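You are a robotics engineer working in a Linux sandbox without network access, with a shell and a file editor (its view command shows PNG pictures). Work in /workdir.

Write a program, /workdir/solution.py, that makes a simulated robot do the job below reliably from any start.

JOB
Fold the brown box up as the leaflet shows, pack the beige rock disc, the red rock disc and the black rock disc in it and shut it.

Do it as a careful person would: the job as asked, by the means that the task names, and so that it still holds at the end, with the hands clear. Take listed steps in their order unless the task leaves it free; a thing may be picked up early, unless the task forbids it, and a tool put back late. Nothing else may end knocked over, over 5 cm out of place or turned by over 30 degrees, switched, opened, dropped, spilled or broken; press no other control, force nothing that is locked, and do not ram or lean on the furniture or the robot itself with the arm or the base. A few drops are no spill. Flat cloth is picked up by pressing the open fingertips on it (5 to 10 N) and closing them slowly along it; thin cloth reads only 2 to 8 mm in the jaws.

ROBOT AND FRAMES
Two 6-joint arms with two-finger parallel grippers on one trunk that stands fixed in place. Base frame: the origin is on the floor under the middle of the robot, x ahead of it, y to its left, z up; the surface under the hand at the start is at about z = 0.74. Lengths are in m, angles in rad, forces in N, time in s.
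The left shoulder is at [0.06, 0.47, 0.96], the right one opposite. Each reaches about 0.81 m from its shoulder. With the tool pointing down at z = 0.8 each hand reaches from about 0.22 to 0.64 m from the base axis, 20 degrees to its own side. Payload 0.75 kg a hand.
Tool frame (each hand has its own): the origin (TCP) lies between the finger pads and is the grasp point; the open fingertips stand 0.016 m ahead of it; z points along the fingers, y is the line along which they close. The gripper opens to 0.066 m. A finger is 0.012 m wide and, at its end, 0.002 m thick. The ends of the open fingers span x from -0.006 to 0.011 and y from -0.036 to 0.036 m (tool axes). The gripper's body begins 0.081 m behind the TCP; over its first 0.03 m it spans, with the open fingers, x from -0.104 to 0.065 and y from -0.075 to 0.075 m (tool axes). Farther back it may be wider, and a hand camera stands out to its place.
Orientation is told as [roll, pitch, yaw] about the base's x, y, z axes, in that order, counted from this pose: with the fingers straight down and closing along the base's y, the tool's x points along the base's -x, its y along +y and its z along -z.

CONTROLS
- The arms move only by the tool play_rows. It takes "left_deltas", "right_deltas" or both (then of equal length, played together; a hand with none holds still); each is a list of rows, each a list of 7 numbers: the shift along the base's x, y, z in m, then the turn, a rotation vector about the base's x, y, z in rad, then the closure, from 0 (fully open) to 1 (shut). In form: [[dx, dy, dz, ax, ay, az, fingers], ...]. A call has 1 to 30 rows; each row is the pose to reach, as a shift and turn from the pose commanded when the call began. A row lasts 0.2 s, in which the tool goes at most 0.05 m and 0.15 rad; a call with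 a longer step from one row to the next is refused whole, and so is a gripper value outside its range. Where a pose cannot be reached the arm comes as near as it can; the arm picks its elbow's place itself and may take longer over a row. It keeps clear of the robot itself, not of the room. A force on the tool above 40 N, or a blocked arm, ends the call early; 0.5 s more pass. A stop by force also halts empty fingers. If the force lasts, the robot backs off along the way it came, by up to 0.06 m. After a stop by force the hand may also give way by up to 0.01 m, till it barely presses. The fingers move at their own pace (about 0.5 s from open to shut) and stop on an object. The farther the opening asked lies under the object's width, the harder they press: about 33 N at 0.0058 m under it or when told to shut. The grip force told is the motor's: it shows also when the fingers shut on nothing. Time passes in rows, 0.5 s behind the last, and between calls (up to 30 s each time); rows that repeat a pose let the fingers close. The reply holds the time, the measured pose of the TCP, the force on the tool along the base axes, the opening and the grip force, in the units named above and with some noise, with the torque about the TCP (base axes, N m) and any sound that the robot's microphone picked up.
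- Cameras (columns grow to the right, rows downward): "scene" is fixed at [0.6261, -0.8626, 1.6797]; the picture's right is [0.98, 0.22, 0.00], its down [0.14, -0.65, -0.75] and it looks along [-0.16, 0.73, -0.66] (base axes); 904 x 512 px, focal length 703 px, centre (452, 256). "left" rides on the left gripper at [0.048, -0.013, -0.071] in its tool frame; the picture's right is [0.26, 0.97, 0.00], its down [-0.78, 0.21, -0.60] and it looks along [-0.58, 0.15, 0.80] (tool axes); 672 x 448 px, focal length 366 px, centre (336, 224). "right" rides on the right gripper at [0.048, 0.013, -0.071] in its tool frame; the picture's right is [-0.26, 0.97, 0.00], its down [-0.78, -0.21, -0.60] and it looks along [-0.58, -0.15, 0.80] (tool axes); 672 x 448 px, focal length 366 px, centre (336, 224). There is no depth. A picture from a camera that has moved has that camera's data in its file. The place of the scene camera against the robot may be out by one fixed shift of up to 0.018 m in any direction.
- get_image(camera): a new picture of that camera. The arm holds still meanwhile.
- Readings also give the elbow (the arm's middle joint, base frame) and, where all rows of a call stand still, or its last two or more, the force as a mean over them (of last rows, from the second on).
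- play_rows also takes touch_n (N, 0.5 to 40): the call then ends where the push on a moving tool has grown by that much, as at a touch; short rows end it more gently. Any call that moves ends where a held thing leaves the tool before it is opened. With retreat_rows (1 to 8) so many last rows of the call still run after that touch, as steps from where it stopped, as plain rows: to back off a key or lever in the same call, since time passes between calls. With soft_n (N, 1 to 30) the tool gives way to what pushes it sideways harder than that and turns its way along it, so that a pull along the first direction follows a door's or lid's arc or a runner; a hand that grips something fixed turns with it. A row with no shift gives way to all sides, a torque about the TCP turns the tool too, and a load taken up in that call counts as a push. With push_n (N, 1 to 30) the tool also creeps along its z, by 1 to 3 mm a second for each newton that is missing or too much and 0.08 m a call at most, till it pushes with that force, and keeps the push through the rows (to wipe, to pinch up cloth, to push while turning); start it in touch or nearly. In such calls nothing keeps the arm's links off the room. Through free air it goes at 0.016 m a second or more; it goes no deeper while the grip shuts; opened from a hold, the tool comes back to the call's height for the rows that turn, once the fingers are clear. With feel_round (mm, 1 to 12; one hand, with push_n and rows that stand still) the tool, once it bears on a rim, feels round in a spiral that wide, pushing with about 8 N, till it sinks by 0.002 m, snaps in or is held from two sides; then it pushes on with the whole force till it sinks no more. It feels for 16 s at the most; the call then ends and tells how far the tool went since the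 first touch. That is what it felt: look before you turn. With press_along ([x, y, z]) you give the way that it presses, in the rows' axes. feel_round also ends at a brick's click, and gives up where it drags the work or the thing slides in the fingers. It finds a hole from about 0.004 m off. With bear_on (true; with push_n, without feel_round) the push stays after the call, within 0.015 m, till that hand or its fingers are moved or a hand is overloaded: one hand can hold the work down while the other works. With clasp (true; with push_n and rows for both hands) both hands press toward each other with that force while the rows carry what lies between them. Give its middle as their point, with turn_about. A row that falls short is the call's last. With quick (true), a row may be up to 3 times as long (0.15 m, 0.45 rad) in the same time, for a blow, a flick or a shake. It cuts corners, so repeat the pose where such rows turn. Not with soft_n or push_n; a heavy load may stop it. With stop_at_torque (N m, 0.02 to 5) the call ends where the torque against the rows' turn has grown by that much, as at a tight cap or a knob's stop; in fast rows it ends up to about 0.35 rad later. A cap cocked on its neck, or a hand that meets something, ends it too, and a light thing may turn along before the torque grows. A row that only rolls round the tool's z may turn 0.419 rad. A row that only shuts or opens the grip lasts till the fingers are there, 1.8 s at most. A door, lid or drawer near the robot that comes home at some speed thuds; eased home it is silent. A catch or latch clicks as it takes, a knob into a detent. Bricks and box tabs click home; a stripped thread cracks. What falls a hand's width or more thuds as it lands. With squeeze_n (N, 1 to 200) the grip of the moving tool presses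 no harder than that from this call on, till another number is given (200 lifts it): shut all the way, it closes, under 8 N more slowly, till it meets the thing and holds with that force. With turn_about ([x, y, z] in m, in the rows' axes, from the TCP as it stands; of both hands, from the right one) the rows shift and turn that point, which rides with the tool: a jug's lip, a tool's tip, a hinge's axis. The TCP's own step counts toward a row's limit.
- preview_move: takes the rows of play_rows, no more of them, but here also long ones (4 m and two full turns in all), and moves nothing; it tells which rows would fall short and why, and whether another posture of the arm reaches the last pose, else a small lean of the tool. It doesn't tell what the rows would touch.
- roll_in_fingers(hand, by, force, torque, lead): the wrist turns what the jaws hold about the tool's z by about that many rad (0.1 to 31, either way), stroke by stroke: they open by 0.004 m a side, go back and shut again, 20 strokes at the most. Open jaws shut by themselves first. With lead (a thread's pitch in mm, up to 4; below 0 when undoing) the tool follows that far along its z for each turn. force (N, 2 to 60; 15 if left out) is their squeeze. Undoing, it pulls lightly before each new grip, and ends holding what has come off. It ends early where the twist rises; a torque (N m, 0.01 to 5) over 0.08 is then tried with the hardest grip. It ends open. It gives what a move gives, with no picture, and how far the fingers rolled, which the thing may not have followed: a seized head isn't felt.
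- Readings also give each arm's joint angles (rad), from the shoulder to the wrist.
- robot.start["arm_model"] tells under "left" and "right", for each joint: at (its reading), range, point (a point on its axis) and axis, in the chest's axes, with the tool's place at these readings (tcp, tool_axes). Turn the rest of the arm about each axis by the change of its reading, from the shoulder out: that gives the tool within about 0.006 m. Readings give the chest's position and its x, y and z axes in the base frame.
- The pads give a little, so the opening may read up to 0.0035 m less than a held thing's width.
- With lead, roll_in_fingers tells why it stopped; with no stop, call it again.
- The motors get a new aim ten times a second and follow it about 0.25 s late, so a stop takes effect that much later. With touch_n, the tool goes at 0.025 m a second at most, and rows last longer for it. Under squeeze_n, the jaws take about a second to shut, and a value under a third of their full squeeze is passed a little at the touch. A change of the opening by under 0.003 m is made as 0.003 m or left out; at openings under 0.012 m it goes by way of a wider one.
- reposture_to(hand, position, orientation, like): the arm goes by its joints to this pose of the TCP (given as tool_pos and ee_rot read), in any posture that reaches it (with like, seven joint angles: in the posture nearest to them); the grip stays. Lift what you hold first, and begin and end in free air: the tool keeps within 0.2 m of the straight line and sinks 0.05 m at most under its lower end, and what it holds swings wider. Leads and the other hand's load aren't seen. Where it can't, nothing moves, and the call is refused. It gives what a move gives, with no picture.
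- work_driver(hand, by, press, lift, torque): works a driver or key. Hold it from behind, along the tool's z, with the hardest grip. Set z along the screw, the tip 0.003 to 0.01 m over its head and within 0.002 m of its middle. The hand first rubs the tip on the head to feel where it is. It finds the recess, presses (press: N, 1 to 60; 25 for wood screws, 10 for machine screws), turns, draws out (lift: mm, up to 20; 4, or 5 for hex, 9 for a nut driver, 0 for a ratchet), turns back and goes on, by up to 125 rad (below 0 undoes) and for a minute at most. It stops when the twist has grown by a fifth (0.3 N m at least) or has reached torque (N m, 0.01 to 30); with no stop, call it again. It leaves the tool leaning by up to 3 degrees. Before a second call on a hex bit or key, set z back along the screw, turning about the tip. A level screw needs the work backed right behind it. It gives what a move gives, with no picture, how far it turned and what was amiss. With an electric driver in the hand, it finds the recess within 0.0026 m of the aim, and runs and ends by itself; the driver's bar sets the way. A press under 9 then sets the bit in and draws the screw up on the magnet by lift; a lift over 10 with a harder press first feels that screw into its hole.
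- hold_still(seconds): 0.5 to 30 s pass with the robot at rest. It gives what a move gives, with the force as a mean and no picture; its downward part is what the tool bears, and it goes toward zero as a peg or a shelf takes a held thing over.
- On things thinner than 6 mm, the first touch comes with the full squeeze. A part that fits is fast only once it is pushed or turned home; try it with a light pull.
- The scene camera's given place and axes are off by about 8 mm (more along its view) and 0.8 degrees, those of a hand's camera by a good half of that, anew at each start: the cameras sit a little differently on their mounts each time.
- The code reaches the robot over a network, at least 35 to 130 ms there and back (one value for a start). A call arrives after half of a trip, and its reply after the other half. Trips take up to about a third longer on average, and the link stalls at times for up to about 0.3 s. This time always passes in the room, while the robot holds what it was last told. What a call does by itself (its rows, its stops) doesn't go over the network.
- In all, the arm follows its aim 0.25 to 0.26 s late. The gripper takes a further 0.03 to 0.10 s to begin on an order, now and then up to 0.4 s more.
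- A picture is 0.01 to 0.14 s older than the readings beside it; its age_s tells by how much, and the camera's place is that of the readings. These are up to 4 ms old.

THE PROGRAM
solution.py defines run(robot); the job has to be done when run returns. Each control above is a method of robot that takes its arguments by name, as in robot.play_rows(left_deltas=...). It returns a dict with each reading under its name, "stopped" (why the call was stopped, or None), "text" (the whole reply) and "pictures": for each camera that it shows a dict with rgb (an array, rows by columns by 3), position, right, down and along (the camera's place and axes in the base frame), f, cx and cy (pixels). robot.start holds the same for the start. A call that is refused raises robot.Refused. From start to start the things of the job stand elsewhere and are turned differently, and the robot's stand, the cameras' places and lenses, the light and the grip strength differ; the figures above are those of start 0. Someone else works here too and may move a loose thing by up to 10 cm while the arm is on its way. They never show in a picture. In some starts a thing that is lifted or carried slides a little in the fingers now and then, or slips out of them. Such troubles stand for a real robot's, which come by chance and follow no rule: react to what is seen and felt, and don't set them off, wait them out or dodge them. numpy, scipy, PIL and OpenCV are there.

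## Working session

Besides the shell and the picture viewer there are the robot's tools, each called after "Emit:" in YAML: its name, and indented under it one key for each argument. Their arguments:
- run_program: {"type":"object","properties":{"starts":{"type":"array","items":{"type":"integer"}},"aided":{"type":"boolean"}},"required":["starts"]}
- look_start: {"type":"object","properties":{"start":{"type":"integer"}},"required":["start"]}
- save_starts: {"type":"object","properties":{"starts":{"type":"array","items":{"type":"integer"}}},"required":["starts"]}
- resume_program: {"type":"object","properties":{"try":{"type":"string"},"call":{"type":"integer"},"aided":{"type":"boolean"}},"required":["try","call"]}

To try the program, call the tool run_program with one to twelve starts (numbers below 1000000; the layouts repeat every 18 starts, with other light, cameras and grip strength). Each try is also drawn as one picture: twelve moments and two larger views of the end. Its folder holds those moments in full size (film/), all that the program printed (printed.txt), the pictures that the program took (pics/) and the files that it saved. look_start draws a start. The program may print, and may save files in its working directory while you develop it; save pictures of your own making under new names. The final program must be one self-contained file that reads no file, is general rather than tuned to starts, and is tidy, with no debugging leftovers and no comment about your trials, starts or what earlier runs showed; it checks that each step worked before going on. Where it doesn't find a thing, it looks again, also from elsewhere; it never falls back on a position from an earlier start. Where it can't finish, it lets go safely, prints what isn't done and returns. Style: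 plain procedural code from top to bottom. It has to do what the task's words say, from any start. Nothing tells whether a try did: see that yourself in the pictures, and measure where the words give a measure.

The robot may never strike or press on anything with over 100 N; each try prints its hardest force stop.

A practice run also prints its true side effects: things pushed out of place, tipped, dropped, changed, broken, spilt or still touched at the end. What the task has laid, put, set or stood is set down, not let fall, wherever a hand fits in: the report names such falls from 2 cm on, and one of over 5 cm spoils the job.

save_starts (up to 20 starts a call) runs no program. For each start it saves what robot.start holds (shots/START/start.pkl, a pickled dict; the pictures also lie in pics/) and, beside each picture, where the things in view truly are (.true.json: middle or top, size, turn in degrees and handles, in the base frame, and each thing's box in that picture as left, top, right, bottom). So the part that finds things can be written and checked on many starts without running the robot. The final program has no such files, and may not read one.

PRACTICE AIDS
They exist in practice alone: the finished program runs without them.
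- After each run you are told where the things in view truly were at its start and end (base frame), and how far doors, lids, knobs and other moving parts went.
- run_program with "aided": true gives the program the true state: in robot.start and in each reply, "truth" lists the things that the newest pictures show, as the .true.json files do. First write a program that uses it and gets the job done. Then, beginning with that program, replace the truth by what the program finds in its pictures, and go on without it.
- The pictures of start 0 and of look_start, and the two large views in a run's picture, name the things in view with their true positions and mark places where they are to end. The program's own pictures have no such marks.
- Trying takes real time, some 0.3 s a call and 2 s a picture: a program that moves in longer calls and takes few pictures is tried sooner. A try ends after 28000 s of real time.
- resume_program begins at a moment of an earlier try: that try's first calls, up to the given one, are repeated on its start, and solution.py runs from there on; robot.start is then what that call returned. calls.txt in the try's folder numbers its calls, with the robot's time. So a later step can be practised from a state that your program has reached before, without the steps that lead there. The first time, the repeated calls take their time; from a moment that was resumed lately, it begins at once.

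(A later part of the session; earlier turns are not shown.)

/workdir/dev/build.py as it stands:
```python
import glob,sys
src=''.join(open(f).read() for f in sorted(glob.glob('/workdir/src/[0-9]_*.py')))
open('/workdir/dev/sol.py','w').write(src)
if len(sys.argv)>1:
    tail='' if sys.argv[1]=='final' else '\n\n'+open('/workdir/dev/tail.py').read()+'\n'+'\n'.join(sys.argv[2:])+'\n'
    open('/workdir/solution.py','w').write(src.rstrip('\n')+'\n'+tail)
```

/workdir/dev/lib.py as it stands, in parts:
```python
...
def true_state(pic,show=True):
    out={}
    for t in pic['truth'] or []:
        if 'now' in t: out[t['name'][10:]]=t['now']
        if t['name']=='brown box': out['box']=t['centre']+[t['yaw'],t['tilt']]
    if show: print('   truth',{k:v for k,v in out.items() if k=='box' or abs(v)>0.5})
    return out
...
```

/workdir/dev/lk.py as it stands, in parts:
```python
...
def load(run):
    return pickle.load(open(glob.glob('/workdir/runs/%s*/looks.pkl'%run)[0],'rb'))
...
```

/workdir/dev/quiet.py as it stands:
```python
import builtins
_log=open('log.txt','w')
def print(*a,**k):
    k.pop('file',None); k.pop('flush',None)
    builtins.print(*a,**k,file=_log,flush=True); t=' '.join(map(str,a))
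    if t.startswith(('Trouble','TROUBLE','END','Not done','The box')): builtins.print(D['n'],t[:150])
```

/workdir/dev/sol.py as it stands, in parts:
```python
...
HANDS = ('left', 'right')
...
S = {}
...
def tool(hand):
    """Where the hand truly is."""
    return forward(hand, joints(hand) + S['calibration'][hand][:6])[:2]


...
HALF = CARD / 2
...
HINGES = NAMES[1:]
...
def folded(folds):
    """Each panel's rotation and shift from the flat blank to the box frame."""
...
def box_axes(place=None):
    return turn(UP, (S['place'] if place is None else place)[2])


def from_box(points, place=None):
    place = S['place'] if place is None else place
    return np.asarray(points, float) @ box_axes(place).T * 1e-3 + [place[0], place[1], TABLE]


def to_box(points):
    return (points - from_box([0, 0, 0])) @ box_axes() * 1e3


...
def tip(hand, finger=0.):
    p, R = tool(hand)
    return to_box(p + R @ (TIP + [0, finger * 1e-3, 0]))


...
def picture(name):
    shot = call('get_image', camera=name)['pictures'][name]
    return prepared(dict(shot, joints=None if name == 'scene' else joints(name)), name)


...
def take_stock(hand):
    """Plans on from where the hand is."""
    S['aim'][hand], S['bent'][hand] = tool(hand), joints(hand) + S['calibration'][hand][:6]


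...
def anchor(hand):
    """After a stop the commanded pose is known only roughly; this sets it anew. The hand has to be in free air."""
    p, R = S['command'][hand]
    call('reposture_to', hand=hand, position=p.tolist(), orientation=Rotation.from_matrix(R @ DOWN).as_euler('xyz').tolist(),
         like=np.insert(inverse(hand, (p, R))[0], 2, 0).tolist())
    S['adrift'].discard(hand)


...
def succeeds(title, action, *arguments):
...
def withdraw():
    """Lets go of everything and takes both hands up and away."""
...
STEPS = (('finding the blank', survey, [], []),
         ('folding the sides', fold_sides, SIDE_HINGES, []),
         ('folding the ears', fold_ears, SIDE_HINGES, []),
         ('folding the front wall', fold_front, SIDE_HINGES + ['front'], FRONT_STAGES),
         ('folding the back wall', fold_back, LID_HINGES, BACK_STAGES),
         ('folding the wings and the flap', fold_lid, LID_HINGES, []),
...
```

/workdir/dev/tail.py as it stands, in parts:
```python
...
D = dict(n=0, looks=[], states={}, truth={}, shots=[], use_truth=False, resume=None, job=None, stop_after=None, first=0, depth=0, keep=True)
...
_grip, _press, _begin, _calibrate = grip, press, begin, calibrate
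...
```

View /tmp/v1.png

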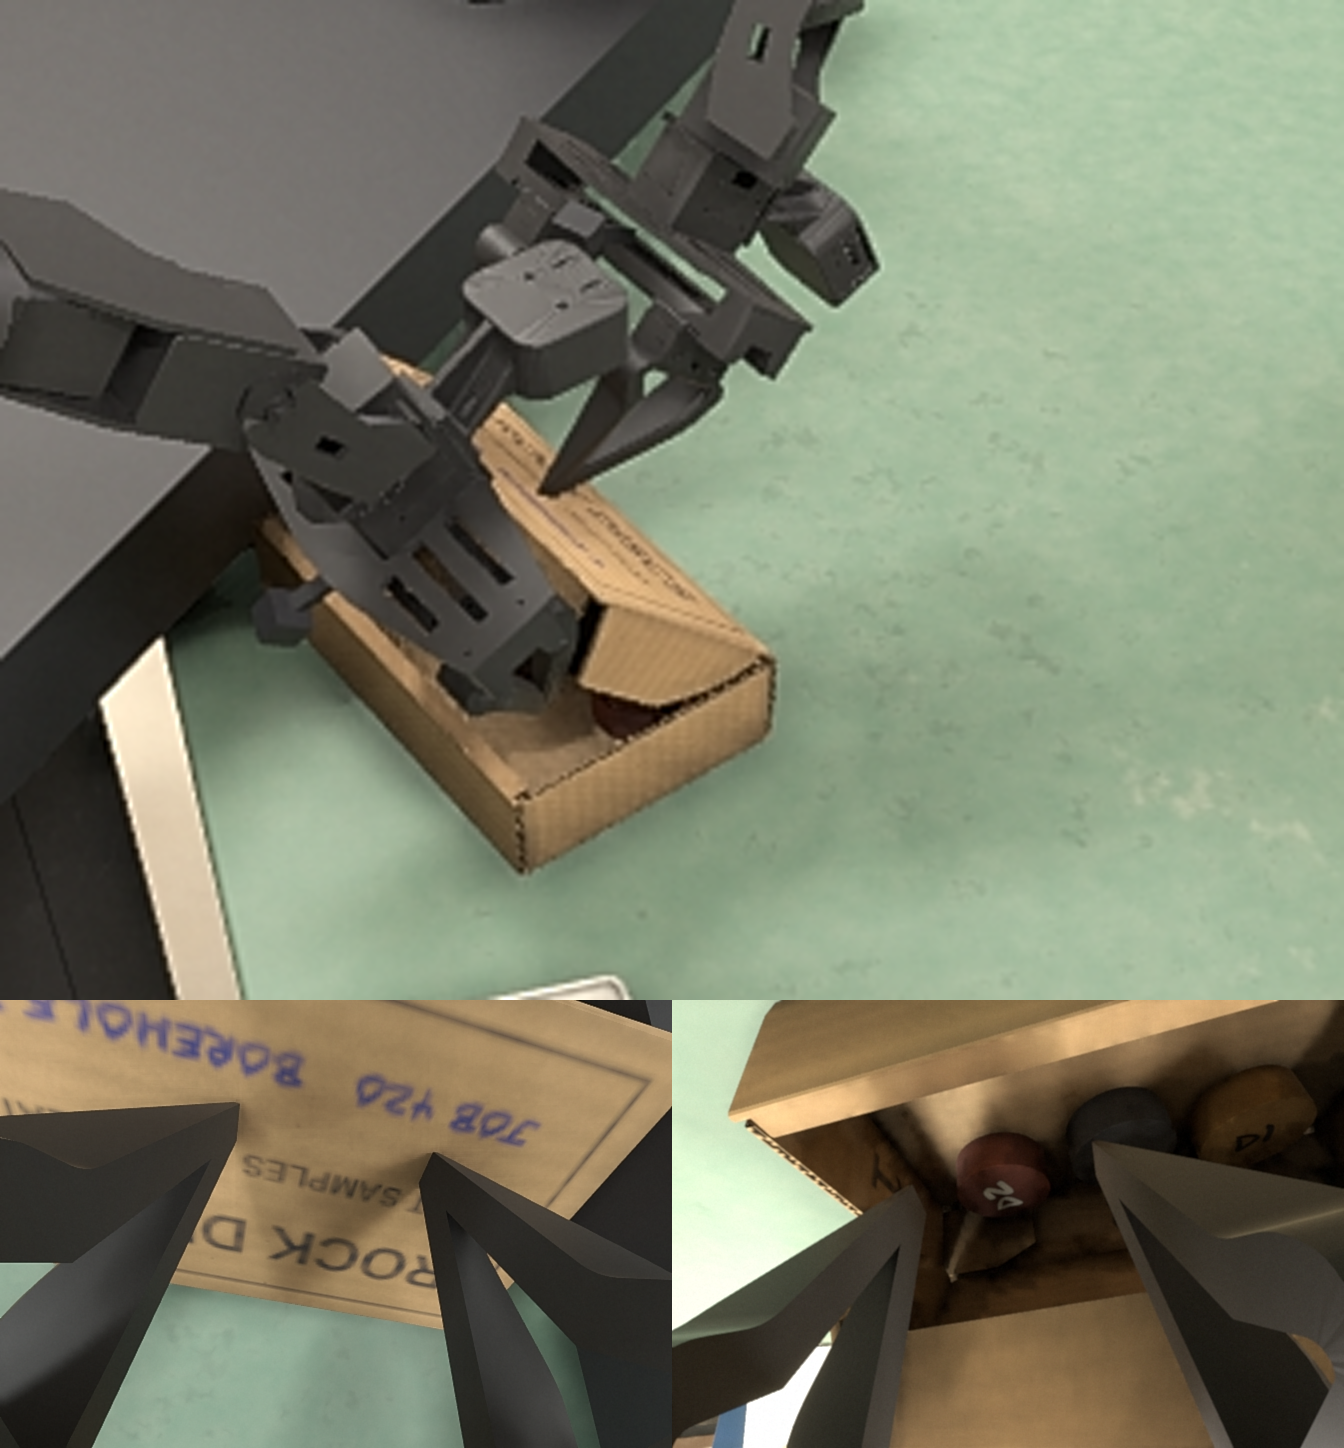

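```bash
cd /workdir; python3 dev/build.py dev "$(cat dev/quiet.py)" "D['stop_after']=1"; cat src/4_look.py | head -230
```

```text
def angles(x):
    return dict(zip(HINGES, x[3:-6]))


def view(pic, x):
    p, R = camera(pic)
    return (p, R) if pic['name'] == 'scene' else (p + x[-6:-3], from_rotvec(x[-3:]) @ R)


def refine(pics, x, prior, spread, reaches):
    """Fits the box to pictures. x holds its place, its hinges' angles and a small shift and turn of the hand's camera."""
    def residuals(x):
        frames = folded(angles(x))
        return np.concatenate([misfit(pic, view(pic, x), x[:3], frames, match) for pic, match in zip(pics, matches)]) / 2

    for reach in reaches:
        matches = [matched(pic, view(pic, x), x[:3], angles(x), reach) for pic in pics]
        x, information, _ = descend(residuals, x, prior, spread, 0.15 * reach + 0.1, 2)
    return x, np.sqrt(np.diag(np.linalg.inv(information + np.diag(spread ** -2.))))


def measure(pics, place, before, expected):
    """Finds the box near a place; some hinges have been worked on, and lie between their former and expected angles.

    Returns the share of its edges that agree with the pictures, its place, its folds and their doubts.
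    """
    def votes(x):
        return np.hstack([agreement(pic, view(pic, x), x[:3], angles(x)) for pic in pics])

    def scan(x, k, low, high):
        return max((np.r_[x[:k], angle, x[k + 1:]] for angle in np.arange(low, high, 2.)),
                   key=lambda x: votes(x)[1].sum() - 0.15 * abs(x[k] - prior[k]))

    prior = np.r_[place, [expected.get(name, before[name]) for name in HINGES], np.zeros(6)]
    spread = np.r_[0.02, 0.02, 0.1, [10 if name in expected else 2 if name in S['loose'] else 0.01 for name in HINGES],
                   [0.0015] * 3, [0.005] * 3]
    x, _ = refine(pics, prior, prior, spread, (14, 8, 4))
    for k, name in enumerate(HINGES, 3):
        if name in expected:
            x = scan(x, k, min(before[name], prior[k]) - 16, max(before[name], prior[k]) + 17)
            prior[k] = x[k]
    x, doubt = refine(pics, x, prior, spread, (6, 4, 2))
    for k, name in enumerate(HINGES, 3):
        panel, vote = votes(x)
        against = (vote[panel == NAMES.index(name)] < -0.5).sum()
        if name in S['loose'] and against > 5 and votes(other := scan(x, k, -30, 110))[1].sum() > vote.sum() + against:
            prior[k], spread[k] = other[k], 10
            x, doubt = refine(pics, other, prior, spread, (4, 2))
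    vote = votes(x)[1]
    return vote.clip(0).sum() / (abs(vote).sum() + 10), x[:3], angles(x), angles(doubt)


def picture(name):
    shot = call('get_image', camera=name)['pictures'][name]
    return prepared(dict(shot, joints=None if name == 'scene' else joints(name)), name)


def vantage(hand, point, distance, yaw, roll, pitch):
    """Pose from which a hand's camera looks at a point."""
    R = from_rotvec(UP * yaw) @ Rotation.from_euler('xy', [roll, pitch]).as_matrix() @ DOWN
    sight = unit([-0.422, 0.112 * SIDE[hand], 0.921])
    return point - R @ (sight * distance + [0.048, -0.013 * SIDE[hand], -0.071]), R


def card_points():
    return carried(EDGES[:, 0], EDGES[:, 1:4], folded(S['folds']))


def box_height():
    return card_points()[:, 2].max()


def clearance(poses, behind=0.05):
    """The least free space (mm) between the box and those parts of a hand that lie so far behind its fingertips."""
    card, balls = card_points(), BALLS[BALLS[:, 2] > behind]
    return min((np.linalg.norm(to_box(on_hand(pose, balls))[:, None] - card, axis=2) - balls[:, 3:] * 1e3).min()
               for pose in poses)


def overlook(hand, point, distance):
    """Takes a hand's camera to where it sees a point from above, if there is a way."""
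    poses = [vantage(hand, point, distance, yaw, 0, pitch) for yaw in np.arange(-3, 3, 0.4) for pitch in (0, 0.2, 0.43)]
    for pose in sorted(poses, key=lambda pose: abs(inverse(hand, pose)[0] - joints(hand)).max() + pose[1][2, 2]):
        if room(hand, pose) > 1 and min(room(hand, p) for p in reachable_route(hand, pose, box_height() + 40)) > 0.3:
            return travel(hand, pose, OPEN, box_height() + 40)


def look(expected={}, free=True, others=()):
    """Measures the box anew. If that leaves doubts, and the left hand is free, looks again from elsewhere.

    expected holds the angles that the last piece of work should have left; others are what else may have come of it.
    """
    def best(*starts):
        guesses = [(S['folds'], expected)] + [({**S['folds'], **other}, other) for other in others]
        return max((measure(pics, start, *guess) for start in starts for guess in guesses), key=lambda found: found[0])

    for attempt in range(bool(others), 3 if free else 1):
        if attempt == 1:
            overlook('left', from_box([0, 0.7 * max(box_height() - 50, 0), 0]), 0.22 + 0.0008 * box_height())
        if attempt == 2:
            park('left')
        pics = [picture('scene'), picture('left')]
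        found = best(S['place'])
        if found[0] < 0.9:
            place = search_box(pics[0], np.degrees(S['place'][2]) + np.arange(-48, 49, 3))[1]
            found = max(found, best(found[1], place), key=lambda found: found[0])
        fit, place, folds, doubt = found
        if fit > 0.85 and (attempt or all(doubt[name] < 2.5 for name in expected if name not in ('front', 'top', 'inner'))):
            break
    if fit < 0.7:
        raise Trouble('the box cannot be made out')
    above_table = {wall: max(folds[wall], 0) for wall in ('left', 'right', 'front', 'back')}
    S['place'], S['folds'] = place, {**folds, **above_table}


# ---------------------------------------------------------------- seeing the table and the discs

# For each piece of work: the panels that lie flat then, and where the box has to be for both arms to reach all of it.
# That is where a x + b y + c yaw + d > 0 (mm, degrees) for each of its (a, b, c, d); the sum is about the mm to spare.
WORK = {'first side': (NAMES, [(1, 0, -2.2, -412), (-0.66, 0.74, 0, 255), (0.6, -0.8, 0.6, -65), (1, 0, 0, -324)]),
        'ears': (NAMES, [(0.12, -0.23, 2.5, 103), (-0.66, 0.74, -0.39, 148), (1, -0.05, 0.16, -342),
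                         (-0.71, 0.53, 1.2, 238), (0, 0, -2.6, -26), (0, -1, 0, 250)]),
        'front': ([name for name in NAMES if name not in HANDS and 'ear' not in name],
                  [(0.53, -0.03, 2.2, -91), (-0.47, -0.59, -1.72, 166), (0, 1, 0, -38), (0, 0, -2.6, -42)]),
        'lid': (['base', 'back', 'lid'],
                [(-0.42, -0.85, -0.8, 234), (-0.54, 0.28, 2.08, 224), (0.78, 0.62, -0.18, -285), (0, 0, -2.6, -42)])}
PLACE_UNITS = np.array([1e3, 1e3, 180 / np.pi])


def hulls(mask, least):
    """Fills out the patches of a map that are larger than so many cells."""
    filled = np.zeros(mask.shape, np.uint8)
    patches = cv2.morphologyEx(mask.astype(np.uint8), cv2.MORPH_OPEN, np.ones((3, 3)))
    for contour in cv2.findContours(patches, cv2.RETR_EXTERNAL, cv2.CHAIN_APPROX_SIMPLE)[0]:
        if cv2.contourArea(contour) > least:
            cv2.fillPoly(filled, [cv2.convexHull(contour)], 1)
    return filled


def depth(mask):
    """How far (mm) each cell lies inside a mask; below 0 outside."""
    inside, outside = (cv2.distanceTransform(m, cv2.DIST_L2, 5) for m in (mask, 1 - mask))
    return (inside - outside) * MAP_CELL * 1e3


def map_table(pic):
    """Brings the maps of the table's top and of the other things on it up to date."""
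    table, card, bright = (from_above(pic, pic[k]) for k in ('table', 'card', 'bright'))
    S['top'] = S['top'] | hulls((table > 0.5) | footprint(['base'], S['place']), 3000)
    S['things'] = hulls((table < 0.5) & ((S['things'] > 0) | (depth(S['top']) > 10) & (card < 0.5) & (bright > 0.9)), 100)


def spare(work, places):
    """By how many mm places for a piece of work are in reach, on the table and clear of other things."""
    def least(field, names):
        x, y = EDGES[np.isin(EDGES[:, 0], [NAMES.index(name) for name in names])][::2, 1:3].T * 1e-3
        c, s = np.cos(places[:, 2:]), np.sin(places[:, 2:])
        spots = np.dstack([places[:, :1] + c * x - s * y, places[:, 1:2] + s * x + c * y])
        return sample(field, (spots - MAP_CORNER)[..., ::-1] / MAP_CELL).min(1)

    (flat, bounds), places = WORK[work], np.atleast_2d(places)
    reach = (np.c_[places * PLACE_UNITS, np.ones(len(places))] @ np.transpose(bounds)).min(1)
    return np.min([reach, least(depth(S['top']), ['base']) + 25, -least(depth(S['things']), flat) - 3], 0)


def has_handle():
    return max(S['folds'][side] for side in HANDS) > 50


def work_place(work):
    """The best place for a piece of work; the present one if it will do."""
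    map_table(picture('scene'))
    places = np.vstack([S['place'], np.mgrid[290:411:5, 45:236:5, -40:-17:2].reshape(3, -1).T / PLACE_UNITS])
    if not has_handle():
        places[:, 2] = places[0, 2]
    margin, way = spare(work, places), np.linalg.norm((places - places[0]) * [1e3, 1e3, 150], axis=1)
    return places[np.argmax(np.minimum(margin, 24) - 0.02 * way + 14 * (way == 0))]


def disc_likeness(pic, mask):
    """For each place on the table, how well a disc that stood there would explain a picture's mask (1 at best)."""
    lettering = cv2.getStructuringElement(cv2.MORPH_ELLIPSE, (11, 11))
    levels = [cv2.morphologyEx(from_above(pic, mask, height, 2), cv2.MORPH_CLOSE, lettering) for height in (0.004, 0.022)]
    radius = np.hypot(*(np.indices((31, 31)) - 15)) * 2
    inside, around = radius < 21, (radius > 21) & (radius < 29)
    return cv2.filter2D(np.minimum(*levels), -1, inside / inside.sum() - around / around.sum())


def spot_disc(pic, colour):
    """The middle of the foot of a disc of that colour; None if the picture shows none.

    Card in the shade may pass for beige, so the box is searched only from near, and only for a disc that has been lifted.
    A poor likeness will do where the disc is thought to be; it takes a better one where it has been sought in vain.
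    """
    near, box = pic['name'] != 'scene', silhouette(pic, camera(pic), S['place'], folded(S['folds'])) > 0
    red, warm, bright = (cv2.GaussianBlur(pic[k], (0, 0), 1.5 if near else 0.3) for k in ('red', 'warm', 'bright'))
    yellow = warm - 0.4 * red
    masks = {'beige': [(red > 0.05) & (red + warm > 0.35) & (yellow > limit + 0.08 * box) for limit in (0, 0.04)],
             'red': [(red > limit) & (yellow < -0.06) for limit in (0.3, 0.45)],
             'black': [(red - warm > 0.1) & (red + warm < 0.25) & (bright < limit) for limit in (0.6, 0.8, 1, 1.25)]}[colour]
    score = np.max([disc_likeness(pic, mask if near and colour in S['lifted'] else mask & ~box) for mask in masks], 0)
    cells = np.moveaxis(np.indices(score.shape), 0, -1) * MAP_CELL / 2 + MAP_CORNER

    def around(point, radius):
        return np.linalg.norm(cells - point[:2], axis=2) < radius

    if colour in S['discs']:
        score += 0.18 * around(S['discs'][colour], 0.04)
    score -= 0.08 * sum(around(foot, 0.02) for name, foot in S['in vain'] if name == colour)
    score *= cv2.resize(S['top'], None, fx=2, fy=2) * around(JOINT_POINTS[1] * [1, -1, 1], 0.8)
    if score.max() < 0.72 - 0.03 * S['tries']:
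        return None
    peak = (score > score.max() - 0.08) & around(cells[score == score.max()][0], 0.01)
    return np.r_[cells[peak].mean(0), TABLE + 0.004]
```

Emit:
resume_program:
  try: "163_start484"
  call: 1
  aided: true

```text
start 484: the program ran to its end; ended at 72 s after 40 calls; force stops 0; side effects: none; picture: runs/165_start484/film.png
truly, at the start (base frame, m): brown box middle [0.324, 0.105, 0.741], turned -54.0 degrees; rock disc middle [0.413, -0.121, 0.753], turned -152.0 degrees; brown box inside top [0.325, 0.106, 0.743], turned -54.0 degrees; rock disc middle [0.467, -0.179, 0.753], turned -137.0 degrees; rock disc middle [0.521, -0.238, 0.753], turned -122.0 degrees; brown box back wall middle [0.391, 0.154, 0.741], turned to -0.0 degrees (shut 90.0, open 0.0); brown box lid middle [0.455, 0.199, 0.741], turned to -0.0 degrees (shut 90.0, open 0.0); brown box left back ear middle [0.322, 0.249, 0.741], turned to 0.0 degrees (shut 90.0, open 0.0); brown box right back ear middle [0.46, 0.058, 0.741], turned to 0.0 degrees (shut 90.0, open 0.0); brown box left lid wing middle [0.394, 0.288, 0.741], turned to 0.0 degrees (shut 90.0, open 0.0); brown box left side middle [0.255, 0.201, 0.741], turned to 0.0 degrees (shut 90.0, open 0.0); brown box right lid wing middle [0.52, 0.114, 0.741], turned to 0.0 degrees (shut 90.0, open 0.0); brown box right side middle [0.393, 0.009, 0.741], turned to 0.0 degrees (shut 90.0, open 0.0); brown box lid flap middle [0.514, 0.243, 0.741], turned to 0.0 degrees (shut 90.0, open 0.0); brown box front wall middle [0.257, 0.056, 0.741], turned to -0.0 degrees (shut 90.0, open 0.0); brown box wall top middle [0.236, 0.041, 0.741], turned to -0.0 degrees (shut 90.0, open 0.0)
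truly, at the end (base frame, m): brown box middle [0.324, 0.105, 0.741], turned -54.0 degrees; rock disc middle [0.413, -0.121, 0.753], turned -152.0 degrees; brown box inside top [0.325, 0.106, 0.743], turned -54.0 degrees; rock disc middle [0.467, -0.179, 0.753], turned -137.0 degrees; rock disc middle [0.521, -0.238, 0.753], turned -122.0 degrees; brown box left lid wing middle [0.394, 0.288, 0.741], turned to 0.0 degrees (shut 90.0, open 0.0); brown box left back ear middle [0.322, 0.249, 0.741], turned to 0.0 degrees (shut 90.0, open 0.0); brown box left side middle [0.255, 0.201, 0.741], turned to 0.0 degrees (shut 90.0, open 0.0); brown box lid middle [0.455, 0.199, 0.741], turned to -0.0 degrees (shut 90.0, open 0.0); brown box lid flap middle [0.514, 0.243, 0.741], turned to 0.0 degrees (shut 90.0, open 0.0); brown box back wall middle [0.391, 0.154, 0.741], turned to -0.0 degrees (shut 90.0, open 0.0); disc tray middle [0.467, -0.179, 0.744], turned -137.0 degrees; brown box left front ear middle [0.186, 0.15, 0.741], turned to -0.0 degrees (shut 90.0, open 0.0); brown box right lid wing middle [0.52, 0.114, 0.741], turned to 0.0 degrees (shut 90.0, open 0.0)
truly, parts that move: brown box back wall turns from 90 (shut) to 0 (open) degrees: -0 at the start, -0 to -0 on the way, -0 at the end; brown box lid turns from 90 (shut) to 0 (open) degrees: -0 at the start, -0 to -0 on the way, -0 at the end; brown box left back ear turns from 90 (shut) to 0 (open) degrees: 0 at the start, 0 to 0 on the way, 0 at the end; brown box right back ear turns from 90 (shut) to 0 (open) degrees: 0 at the start, 0 to 0 on the way, 0 at the end; brown box left lid wing turns from 90 (shut) to 0 (open) degrees: 0 at the start, 0 to 0 on the way, 0 at the end; brown box left side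 turns from 90 (shut) to 0 (open) degrees: 0 at the start, 0 to 0 on the way, 0 at the end; brown box right lid wing turns from 90 (shut) to 0 (open) degrees: 0 at the start, 0 to 0 on the way, 0 at the end; brown box right side turns from 90 (shut) to 0 (open) degrees: 0 at the start, 0 to 0 on the way, 0 at the end
40 The box is folded, packed and shut.
40 END calls 40 t 71.7
```

```bash
cd /workdir; grep calibrated runs/165_start484/log.txt; cat > dev/x13.py <<'EOF'
_drive=drive
def state(who):
    D['truth']={}; picture('scene'); pl,f=true_state(); F=D.setdefault('F',{}); F.update(f); keep=S['place']
    if pl is None:
        b=D['truth'].get('brown box'); pl=D['pl'] if b is None else np.r_[b['centre'][:2],D['pl'][2]]
    D['pl']=pl
    slid=np.r_[to_box(from_box([0,0,0],pl))[:2],np.degrees(pl[2]-keep[2])]; S['place']=pl
    R,t=folded(F)['flap']; e=(R@[0,252.5,-HALF]+t)[1:]
    print(D['n'],who,[round(F.get(k,0)) for k in ('back','lid','flap','left wing','right wing')],'slid',slid,'edge',e.round(),*[x for h in HANDS for x in (h[0],tip(h)[1:].round(),(np.array(S['reading'][h+'_ft_force'])@box_axes()).round()[1:])],'d',((tool('left')[0]-S['aim']['left'][0])@box_axes()*1e3)[1:])
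    S['place']=keep
def drive(paths,squeeze=None):
    st=[f.name for f in traceback.extract_stack()]; who=st[-2]
    if who=='reach_lid' and D.get('split'):
        for k in range(0,len(paths['left']),D['split']):
            _drive({'left':paths['left'][k:k+D['split']]}); state('key%d'%k)
        return
    _drive(paths,squeeze)
    if who in('tuck_flap','reach_lid','shut','draw_lid') or (who=='press'): state(who)
def begin(robot):
    _begin(robot)
    old=pickle.load(open('/workdir/runs/165_start484/states.pkl','rb'))[40]
    for k in ('calibration','green','top','things'): S[k]=old[k]
    for h in HANDS: take_stock(h)
    D['truth']={}
    for c in ('scene','left','right'): picture(c)
    pl,f=true_state(); S['place']=pl; S['folds']=dict.fromkeys(HINGES,89.); S['folds'].update(f); D['F']=dict(S['folds'])
    for h in HANDS: anchor(h)
D['first']=7; D['keep']=False
def job():
    for t in range(D.get('ntries',1)):
        S['tries']=t
        if succeeds(STEPS[0][0],take_up,*STEPS[0][1:]): return print('SHUT')
        withdraw()
D['job']=job
EOF
python3 dev/build.py dev "$(cat dev/x13.py)" "D['split']=6"
```

```text
calibrated {'left': array([ 0.4,  0. ,  0.1, -1. , -2.3, -1.5]), 'right': array([-0.5,  0.1, -0.3,  1.6, -2.2,  4.9])} [331.7 105.4 -54.2] [ 7.7  0.4 -0.2]
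```

Emit:
resume_program:
  try: "163_start484"
  call: 470
  aided: true

```text
start 484: the program ran to its end; ended at 1042 s after 51 calls; force stops 1, the hardest at 42 N; side effects: none; picture: runs/166_start484/film.png
truly, at the start (base frame, m): brown box middle [0.324, 0.105, 0.741], turned -54.0 degrees; rock disc middle [0.413, -0.121, 0.753], turned -152.0 degrees; brown box inside top [0.325, 0.106, 0.743], turned -54.0 degrees; rock disc middle [0.467, -0.179, 0.753], turned -137.0 degrees; rock disc middle [0.521, -0.238, 0.753], turned -122.0 degrees; brown box back wall middle [0.391, 0.154, 0.741], turned to -0.0 degrees (shut 90.0, open 0.0); brown box lid middle [0.455, 0.199, 0.741], turned to -0.0 degrees (shut 90.0, open 0.0); brown box left back ear middle [0.322, 0.249, 0.741], turned to 0.0 degrees (shut 90.0, open 0.0); brown box right back ear middle [0.46, 0.058, 0.741], turned to 0.0 degrees (shut 90.0, open 0.0); brown box left lid wing middle [0.394, 0.288, 0.741], turned to 0.0 degrees (shut 90.0, open 0.0); brown box left side middle [0.255, 0.201, 0.741], turned to 0.0 degrees (shut 90.0, open 0.0); brown box right lid wing middle [0.52, 0.114, 0.741], turned to 0.0 degrees (shut 90.0, open 0.0); brown box right side middle [0.393, 0.009, 0.741], turned to 0.0 degrees (shut 90.0, open 0.0); brown box lid flap middle [0.514, 0.243, 0.741], turned to 0.0 degrees (shut 90.0, open 0.0); brown box front wall middle [0.257, 0.056, 0.741], turned to -0.0 degrees (shut 90.0, open 0.0); brown box wall top middle [0.236, 0.041, 0.741], turned to -0.0 degrees (shut 90.0, open 0.0)
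truly, at the end (base frame, m): brown box middle [0.295, 0.063, 0.741], turned -23.0 degrees; rock disc middle [0.261, 0.113, 0.752], turned 173.0 degrees; brown box inside top [0.295, 0.065, 0.743], turned -23.0 degrees; rock disc middle [0.356, 0.068, 0.752], turned -106.0 degrees; rock disc middle [0.305, 0.084, 0.752], turned -84.0 degrees; brown box lid flap middle [0.329, 0.144, 0.891], turned to 79.8 degrees (shut 90.0, open 0.0); brown box left lid wing middle [0.242, 0.176, 0.835], turned to 85.7 degrees (shut 90.0, open 0.0); brown box lid middle [0.333, 0.153, 0.83], turned to 33.6 degrees (shut 90.0, open 0.0); brown box right lid wing middle [0.411, 0.102, 0.835], turned to 91.4 degrees (shut 90.0, open 0.0); brown box left back ear middle [0.252, 0.144, 0.762], turned to 92.2 degrees (shut 90.0, open 0.0); brown box back wall middle [0.325, 0.133, 0.758], turned to 49.0 degrees (shut 90.0, open 0.0); disc tray middle [0.468, -0.179, 0.744], turned -137.0 degrees; brown box right back ear middle [0.385, 0.09, 0.763], turned to 86.4 degrees (shut 90.0, open 0.0); brown box left side middle [0.207, 0.102, 0.763], turned to 91.6 degrees (shut 90.0, open 0.0)
truly, parts that move: brown box back wall turns from 90 (shut) to 0 (open) degrees: -0 at the start, -0.2 to 90.7 on the way, 49 at the end; brown box lid turns from 90 (shut) to 0 (open) degrees: -0 at the start, -0 to 65.4 on the way, 33.6 at the end; brown box left back ear turns from 90 (shut) to 0 (open) degrees: 0 at the start, -54.7 to 152.7 on the way, 92.2 at the end; brown box right back ear turns from 90 (shut) to 0 (open) degrees: 0 at the start, -51.5 to 152.5 on the way, 86.4 at the end; brown box left lid wing turns from 90 (shut) to 0 (open) degrees: 0 at the start, 0 to 132.3 on the way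, 85.7 at the end; brown box left side turns from 90 (shut) to 0 (open) degrees: 0 at the start, 0 to 155.1 on the way, 91.6 at the end; brown box right lid wing turns from 90 (shut) to 0 (open) degrees: 0 at the start, -0.8 to 117.1 on the way, 91.4 at the end; brown box right side turns from 90 (shut) to 0 (open) degrees: 0 at the start, 0 to 154.9 on the way, 89.1 at the end
    7 look moved [ 7.6  0.8 -0.2] err [ 7.6  0.8 -0.2] top 88, front 89, inner 91, right 89, left 92, right back ear 86, left back ear 89, flap 61, back 18, right wing 91, lid 27 cpu 0.4
7 t=982 shut()
11 press [18, 27, 61, 89, 91] slid [-6.5 -4.1  0.2] edge [174. 128.] l [264. 299.] [-0.  0.] r [-52.  48.] [ 4. 16.] d [0. 0.]
15 key0 [29, 35, 61, 89, 91] slid [-6.5 -4.   0.1] edge [132. 153.] l [148.  94.] [ 2. -4.] r [-52.  48.] [ 3. 16.] d [1.3 0.6]
17 key6 [37, 38, 61, 89, 91] slid [-6.7 -4.  -0. ] edge [100. 162.] l [121.  83.] [1. 2.] r [-52.  48.] [ 4. 17.] d [1.6 0.1]
19 key12 [44, 39, 61, 89, 91] slid [-6.6 -4.3  0.1] edge [ 80. 165.] l [107.  60.] [3. 2.] r [-52.  48.] [ 2. 17.] d [ 3.2 -0.1]
21 key18 [51, 39, 61, 89, 91] slid [-6.6 -4.3  0.1] edge [ 59. 166.] l [99. 39.] [ 3. -2.] r [-52.  48.] [ 2. 16.] d [ 5.1 -1.3]
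23 key24 [68, 39, 61, 89, 91] slid [-6.6 -4.3  0.1] edge [ 13. 159.] l [86. 45.] [ 3. -4.] r [-52.  48.] [ 2. 16.] d [5.6 0.9]
25 key30 [86, 39, 61, 89, 91] slid [-6.6 -4.3  0.1] edge [-33. 136.] l [70. 47.] [ 4. -3.] r [-52.  48.] [ 2. 16.] d [5.  0.9]
27 key36 [88, 42, 61, 89, 91] slid [-6.8 -4.4  0.1] edge [-45. 125.] l [50. 68.] [ 2. -3.] r [-52.  48.] [ 2. 17.] d [ 2.8 -0. ]
29 key42 [89, 46, 61, 89, 91] slid [-6.7 -4.6  0. ] edge [-51. 116.] l [29. 86.] [ 2. -3.] r [-51.  49.] [ 2. 16.] d [4.7 0.3]
31 key48 [90, 45, 61, 88, 91] slid [-6.4 -5.1  0.3] edge [-52. 116.] l [15. 98.] [13.  7.] r [-54.  48.] [-10.  26.] d [19.6  3.2]
33 key54 [91, 44, 61, 88, 91] slid [-6.4 -5.1  0.3] edge [-53. 116.] l [14. 99.] [11.  6.] r [-55.  47.] [-9. 24.] d [18.2  3.9]
35 tuck_flap [88, 46, 61, 88, 91] slid [-10.6 -29.3   3.5] edge [-49. 119.] l [21. 99.] [2. 2.] r [-58.  60.] [ 6. -4.] d [0.6 4.5]
37 tuck_flap [88, 48, 61, 87, 91] slid [ -8.9 -31.8   4. ] edge [-51. 116.] l [21. 93.] [ 4. 12.] r [-58.  59.] [-5.  1.] d [0.8 6.3]
39 tuck_flap [87, 48, 130, 87, 91] slid [ -8.8 -31.8   3.9] edge [-21.  90.] l [22. 93.] [ 3. 13.] r [-20.  51.] [-11.  -1.] d [2.1 6.8]
      >> 40 play_rows stopped in row 8 (left hand): the force on the tool passed its limit at 42 N (the readings are from after the stop); the commanded pose is now the measured one []
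Trouble while shutting the box: stopped in row 8 (left hand): the force on the tool passed its limit at 42 N (the readings are from after the stop); the commanded pose is now the measured one
40 t=1023 withdraw()
END calls 51 t 1041.8
```

```bash
cd /workdir; sed -n '/^def take_front/,$p' src/6_fold.py; python3 - <<'EOF'
import pickle,glob,re,os
for f in sorted(glob.glob('/workdir/runs/1[45]*_start*/looks.pkl')):
    try: L=pickle.load(open(f,'rb'))
    except Exception as e: continue
    F={}; got=None
    for l in L:
        F.update(l.get('folds') or {})
        if l['by']=='pack_disc': got=dict(F)
    if got: print(f.split('/')[3],*['%.1f'%got.get(k,0) for k in ('left','right','left wing','right wing')],'|',round(F.get('lid',0)),end=' ;; ')
EOF
```

```text
def take_front():
    travel('right', front_jaws(-72, 58, 0, 28)[:2], 28, 60)
    trim('right')
    move('right', front_jaws(-72, 12, 0, 28)[:2])
    if not 6 < grip('right', 25) < 12:
        raise Trouble('the front wall is not in the jaws')


def raise_lid():
    """Tips the box forward to get at the left wing, and by it folds the back wall and the lid; then rolls the wing."""
    bends = [(45, 0), (91, 0), (40, 65), (45, 30)]
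    s, = choose('left', [(1,), (-1,)], lambda s: [swung(on_wing('left', s, 25, 0, 0, 0, up), -62.8, 45) for up in (45, 0)]
                + [on_wing('left', s, 25, *key) for key in blend([(*b, 0) for b in bends] + [(45, 30, 135), (45, 30, 65)], 10)])
    grasp, flat = tool('right'), on_wing('left', s, 25, 0, 0, 0)
    drive({'right': [swung(grasp, -62.8, a) for a, in blend([[0], [45], [45]], 4)]})
    travel('left', swung(on_wing('left', s, 25, 0, 0, 0, 45), -62.8, 45), 46, 250)
    trim('left')
    move('left', swung(flat, -62.8, 45))
    caught = 0.8 < grip('left', 25) < 9
    tilts = [a for a, in blend([[45], [0], [0]], 3)]
    lowering = {'right': [swung(grasp, -62.8, a) for a in tilts] + [row(grasp, None, force) for force in (5, 10)]}
    if not caught:
        drive({'left': [row(swung(on_wing('left', s, 25, 0, 0, 0, up), -62.8, 45), 46) for up in (0, 0, 0, 20, 45)]})
        drive(lowering)
        raise Trouble('the left wing is not in the jaws')
    drive({**lowering, 'left': [swung(on_wing('left', s, 25, 45 - a, 0, 0), -62.8, a) for a in tilts]})
    for a, b, seconds in zip(bends, bends[1:], (4, 3, 0.5)):
        drive({'left': [on_wing('left', s, 25, *key, 0) for key in blend([a, b, b], 5)]})
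        wait(seconds)
    roll_wing('left', s, 25, *bends[-1], 0, 135)


def take_wing(side):
    slant, goal = (25, 135) if side == 'left' else (10, 120)
    folds = S['folds']['back'], S['folds']['lid']
    start = S['folds'][side + ' wing']
    s, = choose('left', [(1,), (-1,)], lambda s: [on_wing(side, s, slant, *folds, *key)
                                                  for key in blend([(start, 50), (start, 0), (goal, 0), (65, 0), (65, 90)], 15)])
    travel('left', on_wing(side, s, slant, *folds, start, 45), 40, 185)
    trim('left')
    move('left', on_wing(side, s, slant, *folds, start))
    if not 0.8 < grip('left', 25) < 9:
        raise Trouble(f'the {side} wing is not in the jaws')
    roll_wing(side, s, slant, *folds, start, goal)


def tuck_wing(side, goal):
    """With one finger behind the lid, the other draws the rolled wing on, nearly flat against the lid."""
    name, sx = side + ' wing', -SIDE[side]

    def jaws(x, inner, outer, s, psi, up=0):
        return row(on_panel('lid', S['folds'], [sx * (92.6 + x), 182 + up, (inner + outer) / 2],
                            [sx * sin(psi), -cos(psi), 0], [0, 0, s]), inner - outer)

    keys = [(20 + 34 * cos(S['folds'][name] - 5), 22, -14), (4, 25, -11), (-6, 25, -6), (-15, 22, -3), (-23, 15, -HALF),
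            (-26, HALF - 31 * sin(goal) / cos(goal), -HALF)]
    back = [(-25, 12, -2), (-26, 20, -3), (-28, 30, -5), (-30, 42, -10)]
    way = choose('left', either_way(range(-10, 11, 5)),
                 lambda *way: [jaws(*key, *way, up) for key in (keys[0], keys[-1], back[-1]) for up in (0, 85)],
                 lambda s, psi: 0.03 * abs(psi))
    travel('left', jaws(*keys[0], *way, 40)[:2], 36, 185)
    trim('left')
    drive({'left': [jaws(*keys[0], *way, up) for up in (25, 10)] + [jaws(*key, *way) for key in blend(keys + keys[-1:] * 8, 5)]
           + [jaws(*key, *way) for key in back] + [jaws(*back[-1], *way, up) for up in (0, 15, 35, 60, 85)]})
    look({name: 90})


def fold_wing(side):
    name, goal = side + ' wing', 168
    for _ in range(5):
        if S['folds'][name] < 45:
            take_wing(side)
        elif S['folds'][name] < 84:
            tuck_wing(side, goal)
            goal = 171
    if S['folds'][name] < 82:
        raise Trouble(f'the {name} does not stay in')


def roll_flap(goal):
    """Rolls the flap only so far that it will still spring against the front wall, which keeps the lid shut."""
    start = S['folds']['back'], S['folds']['lid'], S['folds']['flap']

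    def pose(s, back, lid, flap, r=18):
        return on_panel('flap', {'back': back, 'lid': lid, 'flap': flap}, [-10, 218 + r, 0], [sin(15), -cos(15), 0], [0, 0, s])

    end = 24, 20, 0.55 * (goal - 14)
    keys = blend([start, (8, 3, 60), (8, 3, goal), (8, 3, goal), end, end], 5.5)
    s, = choose('left', [(1,), (-1,)], lambda s: [pose(s, *start, 63)] + [pose(s, *key) for key in keys] + [pose(s, *end, 68)])
    travel('left', pose(s, *start, 63), 40, 200)
    trim('left')
    move('left', pose(s, *start))
    if not 0.8 < grip('left', 25) < 9:
        raise Trouble('the flap is not in the jaws')
    drive({'left': [pose(s, *key) for key in keys] + [row(pose(s, *end, r), 26) for r in (18, 18, 18, 28, 43, 68)]})
    look({'back': 18, 'lid': 22, 'flap': end[2]})


def fold_back():
    if S['folds']['left wing'] < 84:
        settle('front')
        take_front()
        if S['folds']['back'] + S['folds']['lid'] < 25:
            raise_lid()
        else:
            drive({'right': [row(S['aim']['right'], None, force) for force in (5, 10)]})
        fold_wing('left')
        lift('right', 70, 30)
        look()


def fold_lid():
    settle('lid')
    park('left')
    hold('right', (30, 4), [(112, 31)], 64, 20)
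    fold_wing('right')
    for goal in (130, 135, 140):
        if S['folds']['flap'] < 52:
            roll_flap(goal)
    if S['folds']['flap'] < 52:
        raise Trouble('the flap does not stay bent')
    lift('right')
    park('left')


141_start396 90.6 89.3 91.7 90.3 | 95 ;; 141_start397 91.1 89.1 91.0 90.7 | 96 ;; 141_start398 90.2 88.9 91.9 89.3 | 95 ;; 141_start399 91.4 89.4 89.1 90.5 | 94 ;; 141_start400 91.0 89.7 91.8 90.0 | 95 ;; 141_start401 90.5 89.2 88.4 90.9 | 95 ;; 141_start406 91.5 89.3 92.0 89.6 | 94 ;; 141_start410 90.3 89.1 92.1 91.9 | 94 ;; 150_start420 91.7 89.2 90.4 90.0 | 94 ;; 150_start426 90.1 89.2 89.5 91.2 | 96 ;; 150_start430 90.7 89.0 90.6 90.9 | 94 ;; 158_start426 91.6 89.4 91.0 88.1 | 95 ;; 158_start430 91.0 89.2 89.6 91.0 | 95 ;; 158_start434 91.5 89.7 89.5 91.1 | 95 ;; 158_start438 91.7 89.1 91.0 90.5 | 95 ;; 158_start442 90.7 89.0 89.3 90.3 | 94 ;; 158_start446 90.7 89.4 88.9 90.6 | 94 ;; 
```

```bash
cd /workdir; python3 - <<'EOF'
import pickle,glob,re,os
for f in sorted(glob.glob('/workdir/runs/15[08]_start*/looks.pkl'))+sorted(glob.glob('/workdir/runs/141_start39*/looks.pkl')):
    L=pickle.load(open(f,'rb'))
    print(f.split('/')[3])
    for k in ('left','right','left wing','right wing'):
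        out=[];last=None;F={}
        for l in L:
            F.update(l.get('folds') or {})
            v=F.get(k,0)
            if F.get('inner',0)>85 and F.get('top',0)>85 and v>40 and (last is None or abs(v-last)>0.25): out.append('%s %.1f'%(l['by'],v)); last=v
        print('   ',k,':',', '.join(out))
EOF
sed -n '1,/^def bite_side/p' src/6_fold.py
```

```text
150_start420
    left : take_up 91.8
    right : take_up 91.6, roll_wing 89.4, tuck_wing 89.1, shut 89.7
    left wing : roll_wing 68.4, tuck_wing 90.4, shut 89.4
    right wing : roll_wing 60.1, tuck_wing 90.0, shut 88.6
150_start426
    left : take_up 90.5, pack_disc 90.1
    right : take_up 90.1, roll_wing 89.2
    left wing : roll_wing 68.8, tuck_wing 89.6, shut 88.9
    right wing : roll_wing 60.6, tuck_wing 91.2, shut 90.4
150_start430
    left : tuck_wing 90.8
    right : tuck_wing 90.1, roll_wing 89.0, shut 89.7
    left wing : tuck_wing 90.6, shut 89.8
    right wing : roll_wing 60.4, tuck_wing 90.9, shut 89.7
158_start426
    left : take_up 91.7
    right : take_up 90.4, roll_wing 89.4
    left wing : roll_wing 67.7, tuck_wing 91.0, shut 90.2
    right wing : roll_wing 60.1, tuck_wing 88.1, shut 87.5
158_start430
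    left : tuck_wing 91.1
    right : tuck_wing 91.7, roll_wing 89.1
    left wing : tuck_wing 89.6, shut 88.8
    right wing : roll_wing 59.6, tuck_wing 91.0, take_up 90.6, shut 89.7
158_start434
    left : take_up 91.5
    right : take_up 91.7, roll_wing 90.9
    left wing : roll_wing 68.4, tuck_wing 89.6
    right wing : roll_wing 60.0
158_start438
    left : take_up 91.7
    right : take_up 91.5, roll_wing 90.8, roll_wing 89.1, shut 89.8
    left wing : roll_wing 67.6, tuck_wing 91.1, shut 90.1
    right wing : roll_wing 59.3, tuck_wing 90.5, take_up 90.1, shut 89.1
158_start442
    left : tuck_wing 90.7
    right : tuck_wing 91.0, roll_wing 89.0, shut 89.7
    left wing : tuck_wing 89.3, shut 88.8
    right wing : roll_wing 60.1, tuck_wing 90.3, shut 89.6
158_start446
    left : take_up 91.0, roll_wing 90.7
    right : take_up 90.9, roll_wing 89.6
    left wing : roll_wing 68.2, tuck_wing 88.9
    right wing : roll_wing 60.3, tuck_wing 90.6, shut 90.2
141_start396
    left : tuck_wing 90.6
    right : tuck_wing 91.7, roll_wing 89.7, tuck_wing 89.4
    left wing : tuck_wing 91.8, shut 90.7
    right wing : roll_wing 60.6, tuck_wing 90.3, shut 88.9
141_start397
    left : take_up 91.6, pack_disc 91.1
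    right : take_up 90.8, roll_wing 89.2
    left wing : roll_wing 67.9, tuck_wing 91.1, shut 90.0
    right wing : roll_wing 59.6, tuck_wing 90.7, shut 89.1
141_start398
    left : take_up 90.5, pack_disc 90.2
    right : take_up 90.5, roll_wing 88.9
    left wing : roll_wing 66.5, tuck_wing 91.9, shut 90.7
    right wing : roll_wing 59.8, tuck_wing 89.3, shut 88.3
141_start399
    left : take_up 91.4
    right : take_up 91.4, roll_wing 90.2, tuck_wing 89.8, take_up 89.4
    left wing : roll_wing 68.3, tuck_wing 89.1, shut 88.6
    right wing : roll_wing 60.4, tuck_wing 90.5, shut 89.7
# ---------------------------------------------------------------- holding and shifting the box

def astride(point, outward, tilt, finger, s, psi):
    """Pose with a fingertip on a point and the jaws closing in the upright plane along outward.

    The hand leans inward by tilt and sideways by psi; s tells which finger is the outer one.
    """
    outward = np.array(outward, float)
    across = outward * cos(tilt) + UP * sin(tilt)
    return at(point, turn(across, np.radians(psi)) @ axes(outward * sin(tilt) - UP * cos(tilt), s * across), s * finger)


def at_side(side, out, y, z, tilt, finger, s, psi):
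    """The same across a side wall's hinge, so far outside it."""
    return astride([-SIDE[side] * (96.5 + out), y, z], [-SIDE[side], 0, 0], tilt, finger, s, psi)


def either_way(leans):
    return [(s, psi) for s in (1, -1) for psi in leans]


def swung(pose, y, angle):
    """A pose turned about the line along X that lies on the table at y."""
    Q, point = turn(box_axes()[:, 0], np.radians(angle)), from_box([0, y, 0])
    return point + Q @ (pose[0] - point), Q @ pose[1]


def riding(pose, place):
    """The poses of a hand that takes the box along to another place."""
    n = int(np.linalg.norm((place - S['place']) * [1, 1, 0.15]) / 0.008) + 2
    stops = [S['place'] + (place - S['place']) * k for k in np.linspace(0, 1, n)]
    return [(from_box(to_box(pose[0]), stop), box_axes(stop) @ box_axes().T @ pose[1]) for stop in stops]


def hold(hand, point, leans, width, force):
    """Holds the card down on the table with both fingertips, leaning by the first (azimuth, tilt) that leaves room."""
    def pose(s, k, up=0):
        return at([*point, CARD + up], axes(lean(*leans[k]), s * heading(leans[k][0] + 90)))

    way = choose(hand, either_way(range(len(leans))), lambda s, k: [pose(s, k), pose(s, k, 50)], lambda s, k: 0.2 * k)
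    travel(hand, pose(*way, 12), width, 75)
    trim(hand)
    press(hand, pose(*way), force)


def carry(place):
    """Takes a standing side wall with the left hand and slides the box to a place; the hand keeps hold."""
    def pose(side, s, psi, r=21):
        angle = S['folds'][side]
        return at_side(side, r * cos(angle), 0, HALF + 1 + r * sin(angle), angle - 90, 0, s, psi)

    high = max(box_height() + 35, 90)
    way = choose('left', [(side, *way) for side in HANDS if S['folds'][side] > 50 for way in either_way(range(-30, 31, 10))],
                 lambda *way: [raised(pose(*way, 60), high - 40), pose(*way, 60)] + riding(pose(*way), place)[::2],
                 lambda side, s, psi: 0.02 * abs(psi) + (side == 'right') + 0.2 * max(15 - clearance([pose(side, s, psi)]), 0))
    travel('left', pose(*way, 60), 30, high)
    move('left', pose(*way))
    if not 0.8 < grip('left', 30) < 9:
        raise Trouble('the side wall is not in the jaws')
    path = riding(pose(*way), place)
    drive({'left': path + path[-1:]})
    S['place'] = place


def drag(place):
    """Slides the flat blank to a place, with the left hand's fingertips pressed on its base. That cannot turn it."""
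    def pose(azimuth, tilt, s, up=0):
        return at([0, 30, CARD + up], axes(lean(azimuth, tilt), s * heading(azimuth + 90)))

    way = choose('left', [(azimuth, tilt, s) for azimuth in range(0, 360, 45) for tilt in (0, 20) for s in (1, -1)],
                 lambda *way: [pose(*way, 50)] + riding(pose(*way), place)[::3], lambda azimuth, tilt, s: 0.02 * tilt)
    travel('left', pose(*way, 12), OPEN)
    trim('left')
    press('left', pose(*way), 14)
    path, push = riding(pose(*way), place), 14 * (0.4 * unit(to_box(from_box([0, 0, 0], place))) - UP)
    drive({'left': [row(stop, None, push) for stop in path + path[-1:]] + [row(path[-1], None, 10)] * 2})
    S['place'] = place


def holding(hand):
    return tip(hand)[2] < 20


def settle(work):
    """Brings the box to where the arms can do a piece of work."""
    for _ in range(3):
        place = work_place(work)
        if np.allclose(place, S['place']):
            return
        park('right')
        if has_handle():
            carry(place)
            lift('left', 70, 30)
        else:
            drag(place)
            lift('left', 70)
        look()


def pin_corner():
    """Sees to it that the right hand holds the flat blank where the left can raise its left side."""
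    if not holding('right') or spare('first side', S['place'])[0] < 0:
        settle('first side')
    if not holding('right'):
        hold('right', (100, -75), [(140, 30), (120, 30), (100, 35), (140, 20), (120, 20), (105, 45)], 44, 14)


def pin_blank():
    """Sees to it that the right hand holds the blank where the left can work on it."""
    if not holding('right') or spare('ears', S['place'])[0] < 0:
        settle('ears')
    if not holding('right'):
        park('left')
        hold('right', (15, -125), [(115, 48)], 50, 12)


# ---------------------------------------------------------------- side walls and ears

SIDE_HEIGHT = 43.3
# At the left, near the shoulder, the joints' friction adds much to the reading that the force stop goes by.
BITE_PUSH = {'left': (18, 18, 16), 'right': (19, 24, 24)}


def side_edge(angle):
    """The outer corner of a side wall's edge: how far outside its hinge, and how high over the base."""
    return np.array([SIDE_HEIGHT * cos(angle) + HALF * sin(angle), SIDE_HEIGHT * sin(angle) - HALF * cos(angle) - HALF])


def biting(side, tilt, width, s, psi, up=0):
    """Pose with the inner fingertip on the base, so placed that the open jaws span the side wall's edge."""
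    inside = min(61 - side_edge(S['folds'][side])[0], 47)
    return at_side(side, -inside - 1, 0, CARD + 3 * abs(sin(psi)) + up, tilt, -width / 2 - 1 - (tilt > 0), s, psi)


def bite_stroke(start, inside):
    """Wall angle, lean and opening along a bite. The edge clings to the outer pad; a steep wall is then pushed over."""
    stroke, height = [], max(side_edge(start)[1], 0)
    for angle in np.arange(start, 140, 0.5):
        edge = side_edge(angle) + [inside, 0]
        tilt = np.degrees(np.arctan2(edge[1], edge[0]) - np.arcsin(min(1, height / np.linalg.norm(edge))))
        if start > 36:
            tilt = np.clip(tilt, 37 * (angle - start) / (105 - start), 37)
        if tilt > 37:
            break
        width = edge @ [cos(tilt), sin(tilt)] if angle < 90 + tilt else (
            (inside * sin(angle) + HALF * cos(angle) + HALF) / sin(angle - tilt))
        stroke.append((angle, tilt, width))
    keys = stroke[:1]
    for key in stroke[1:-1]:
        if key[1] - keys[-1][1] > min(2.6, 0.8 + 0.4 * len(keys)) or keys[-1][2] - key[2] > 1.5:
            keys.append(key)
    return keys + stroke[-1:]


def bite_side(side, harder):
```

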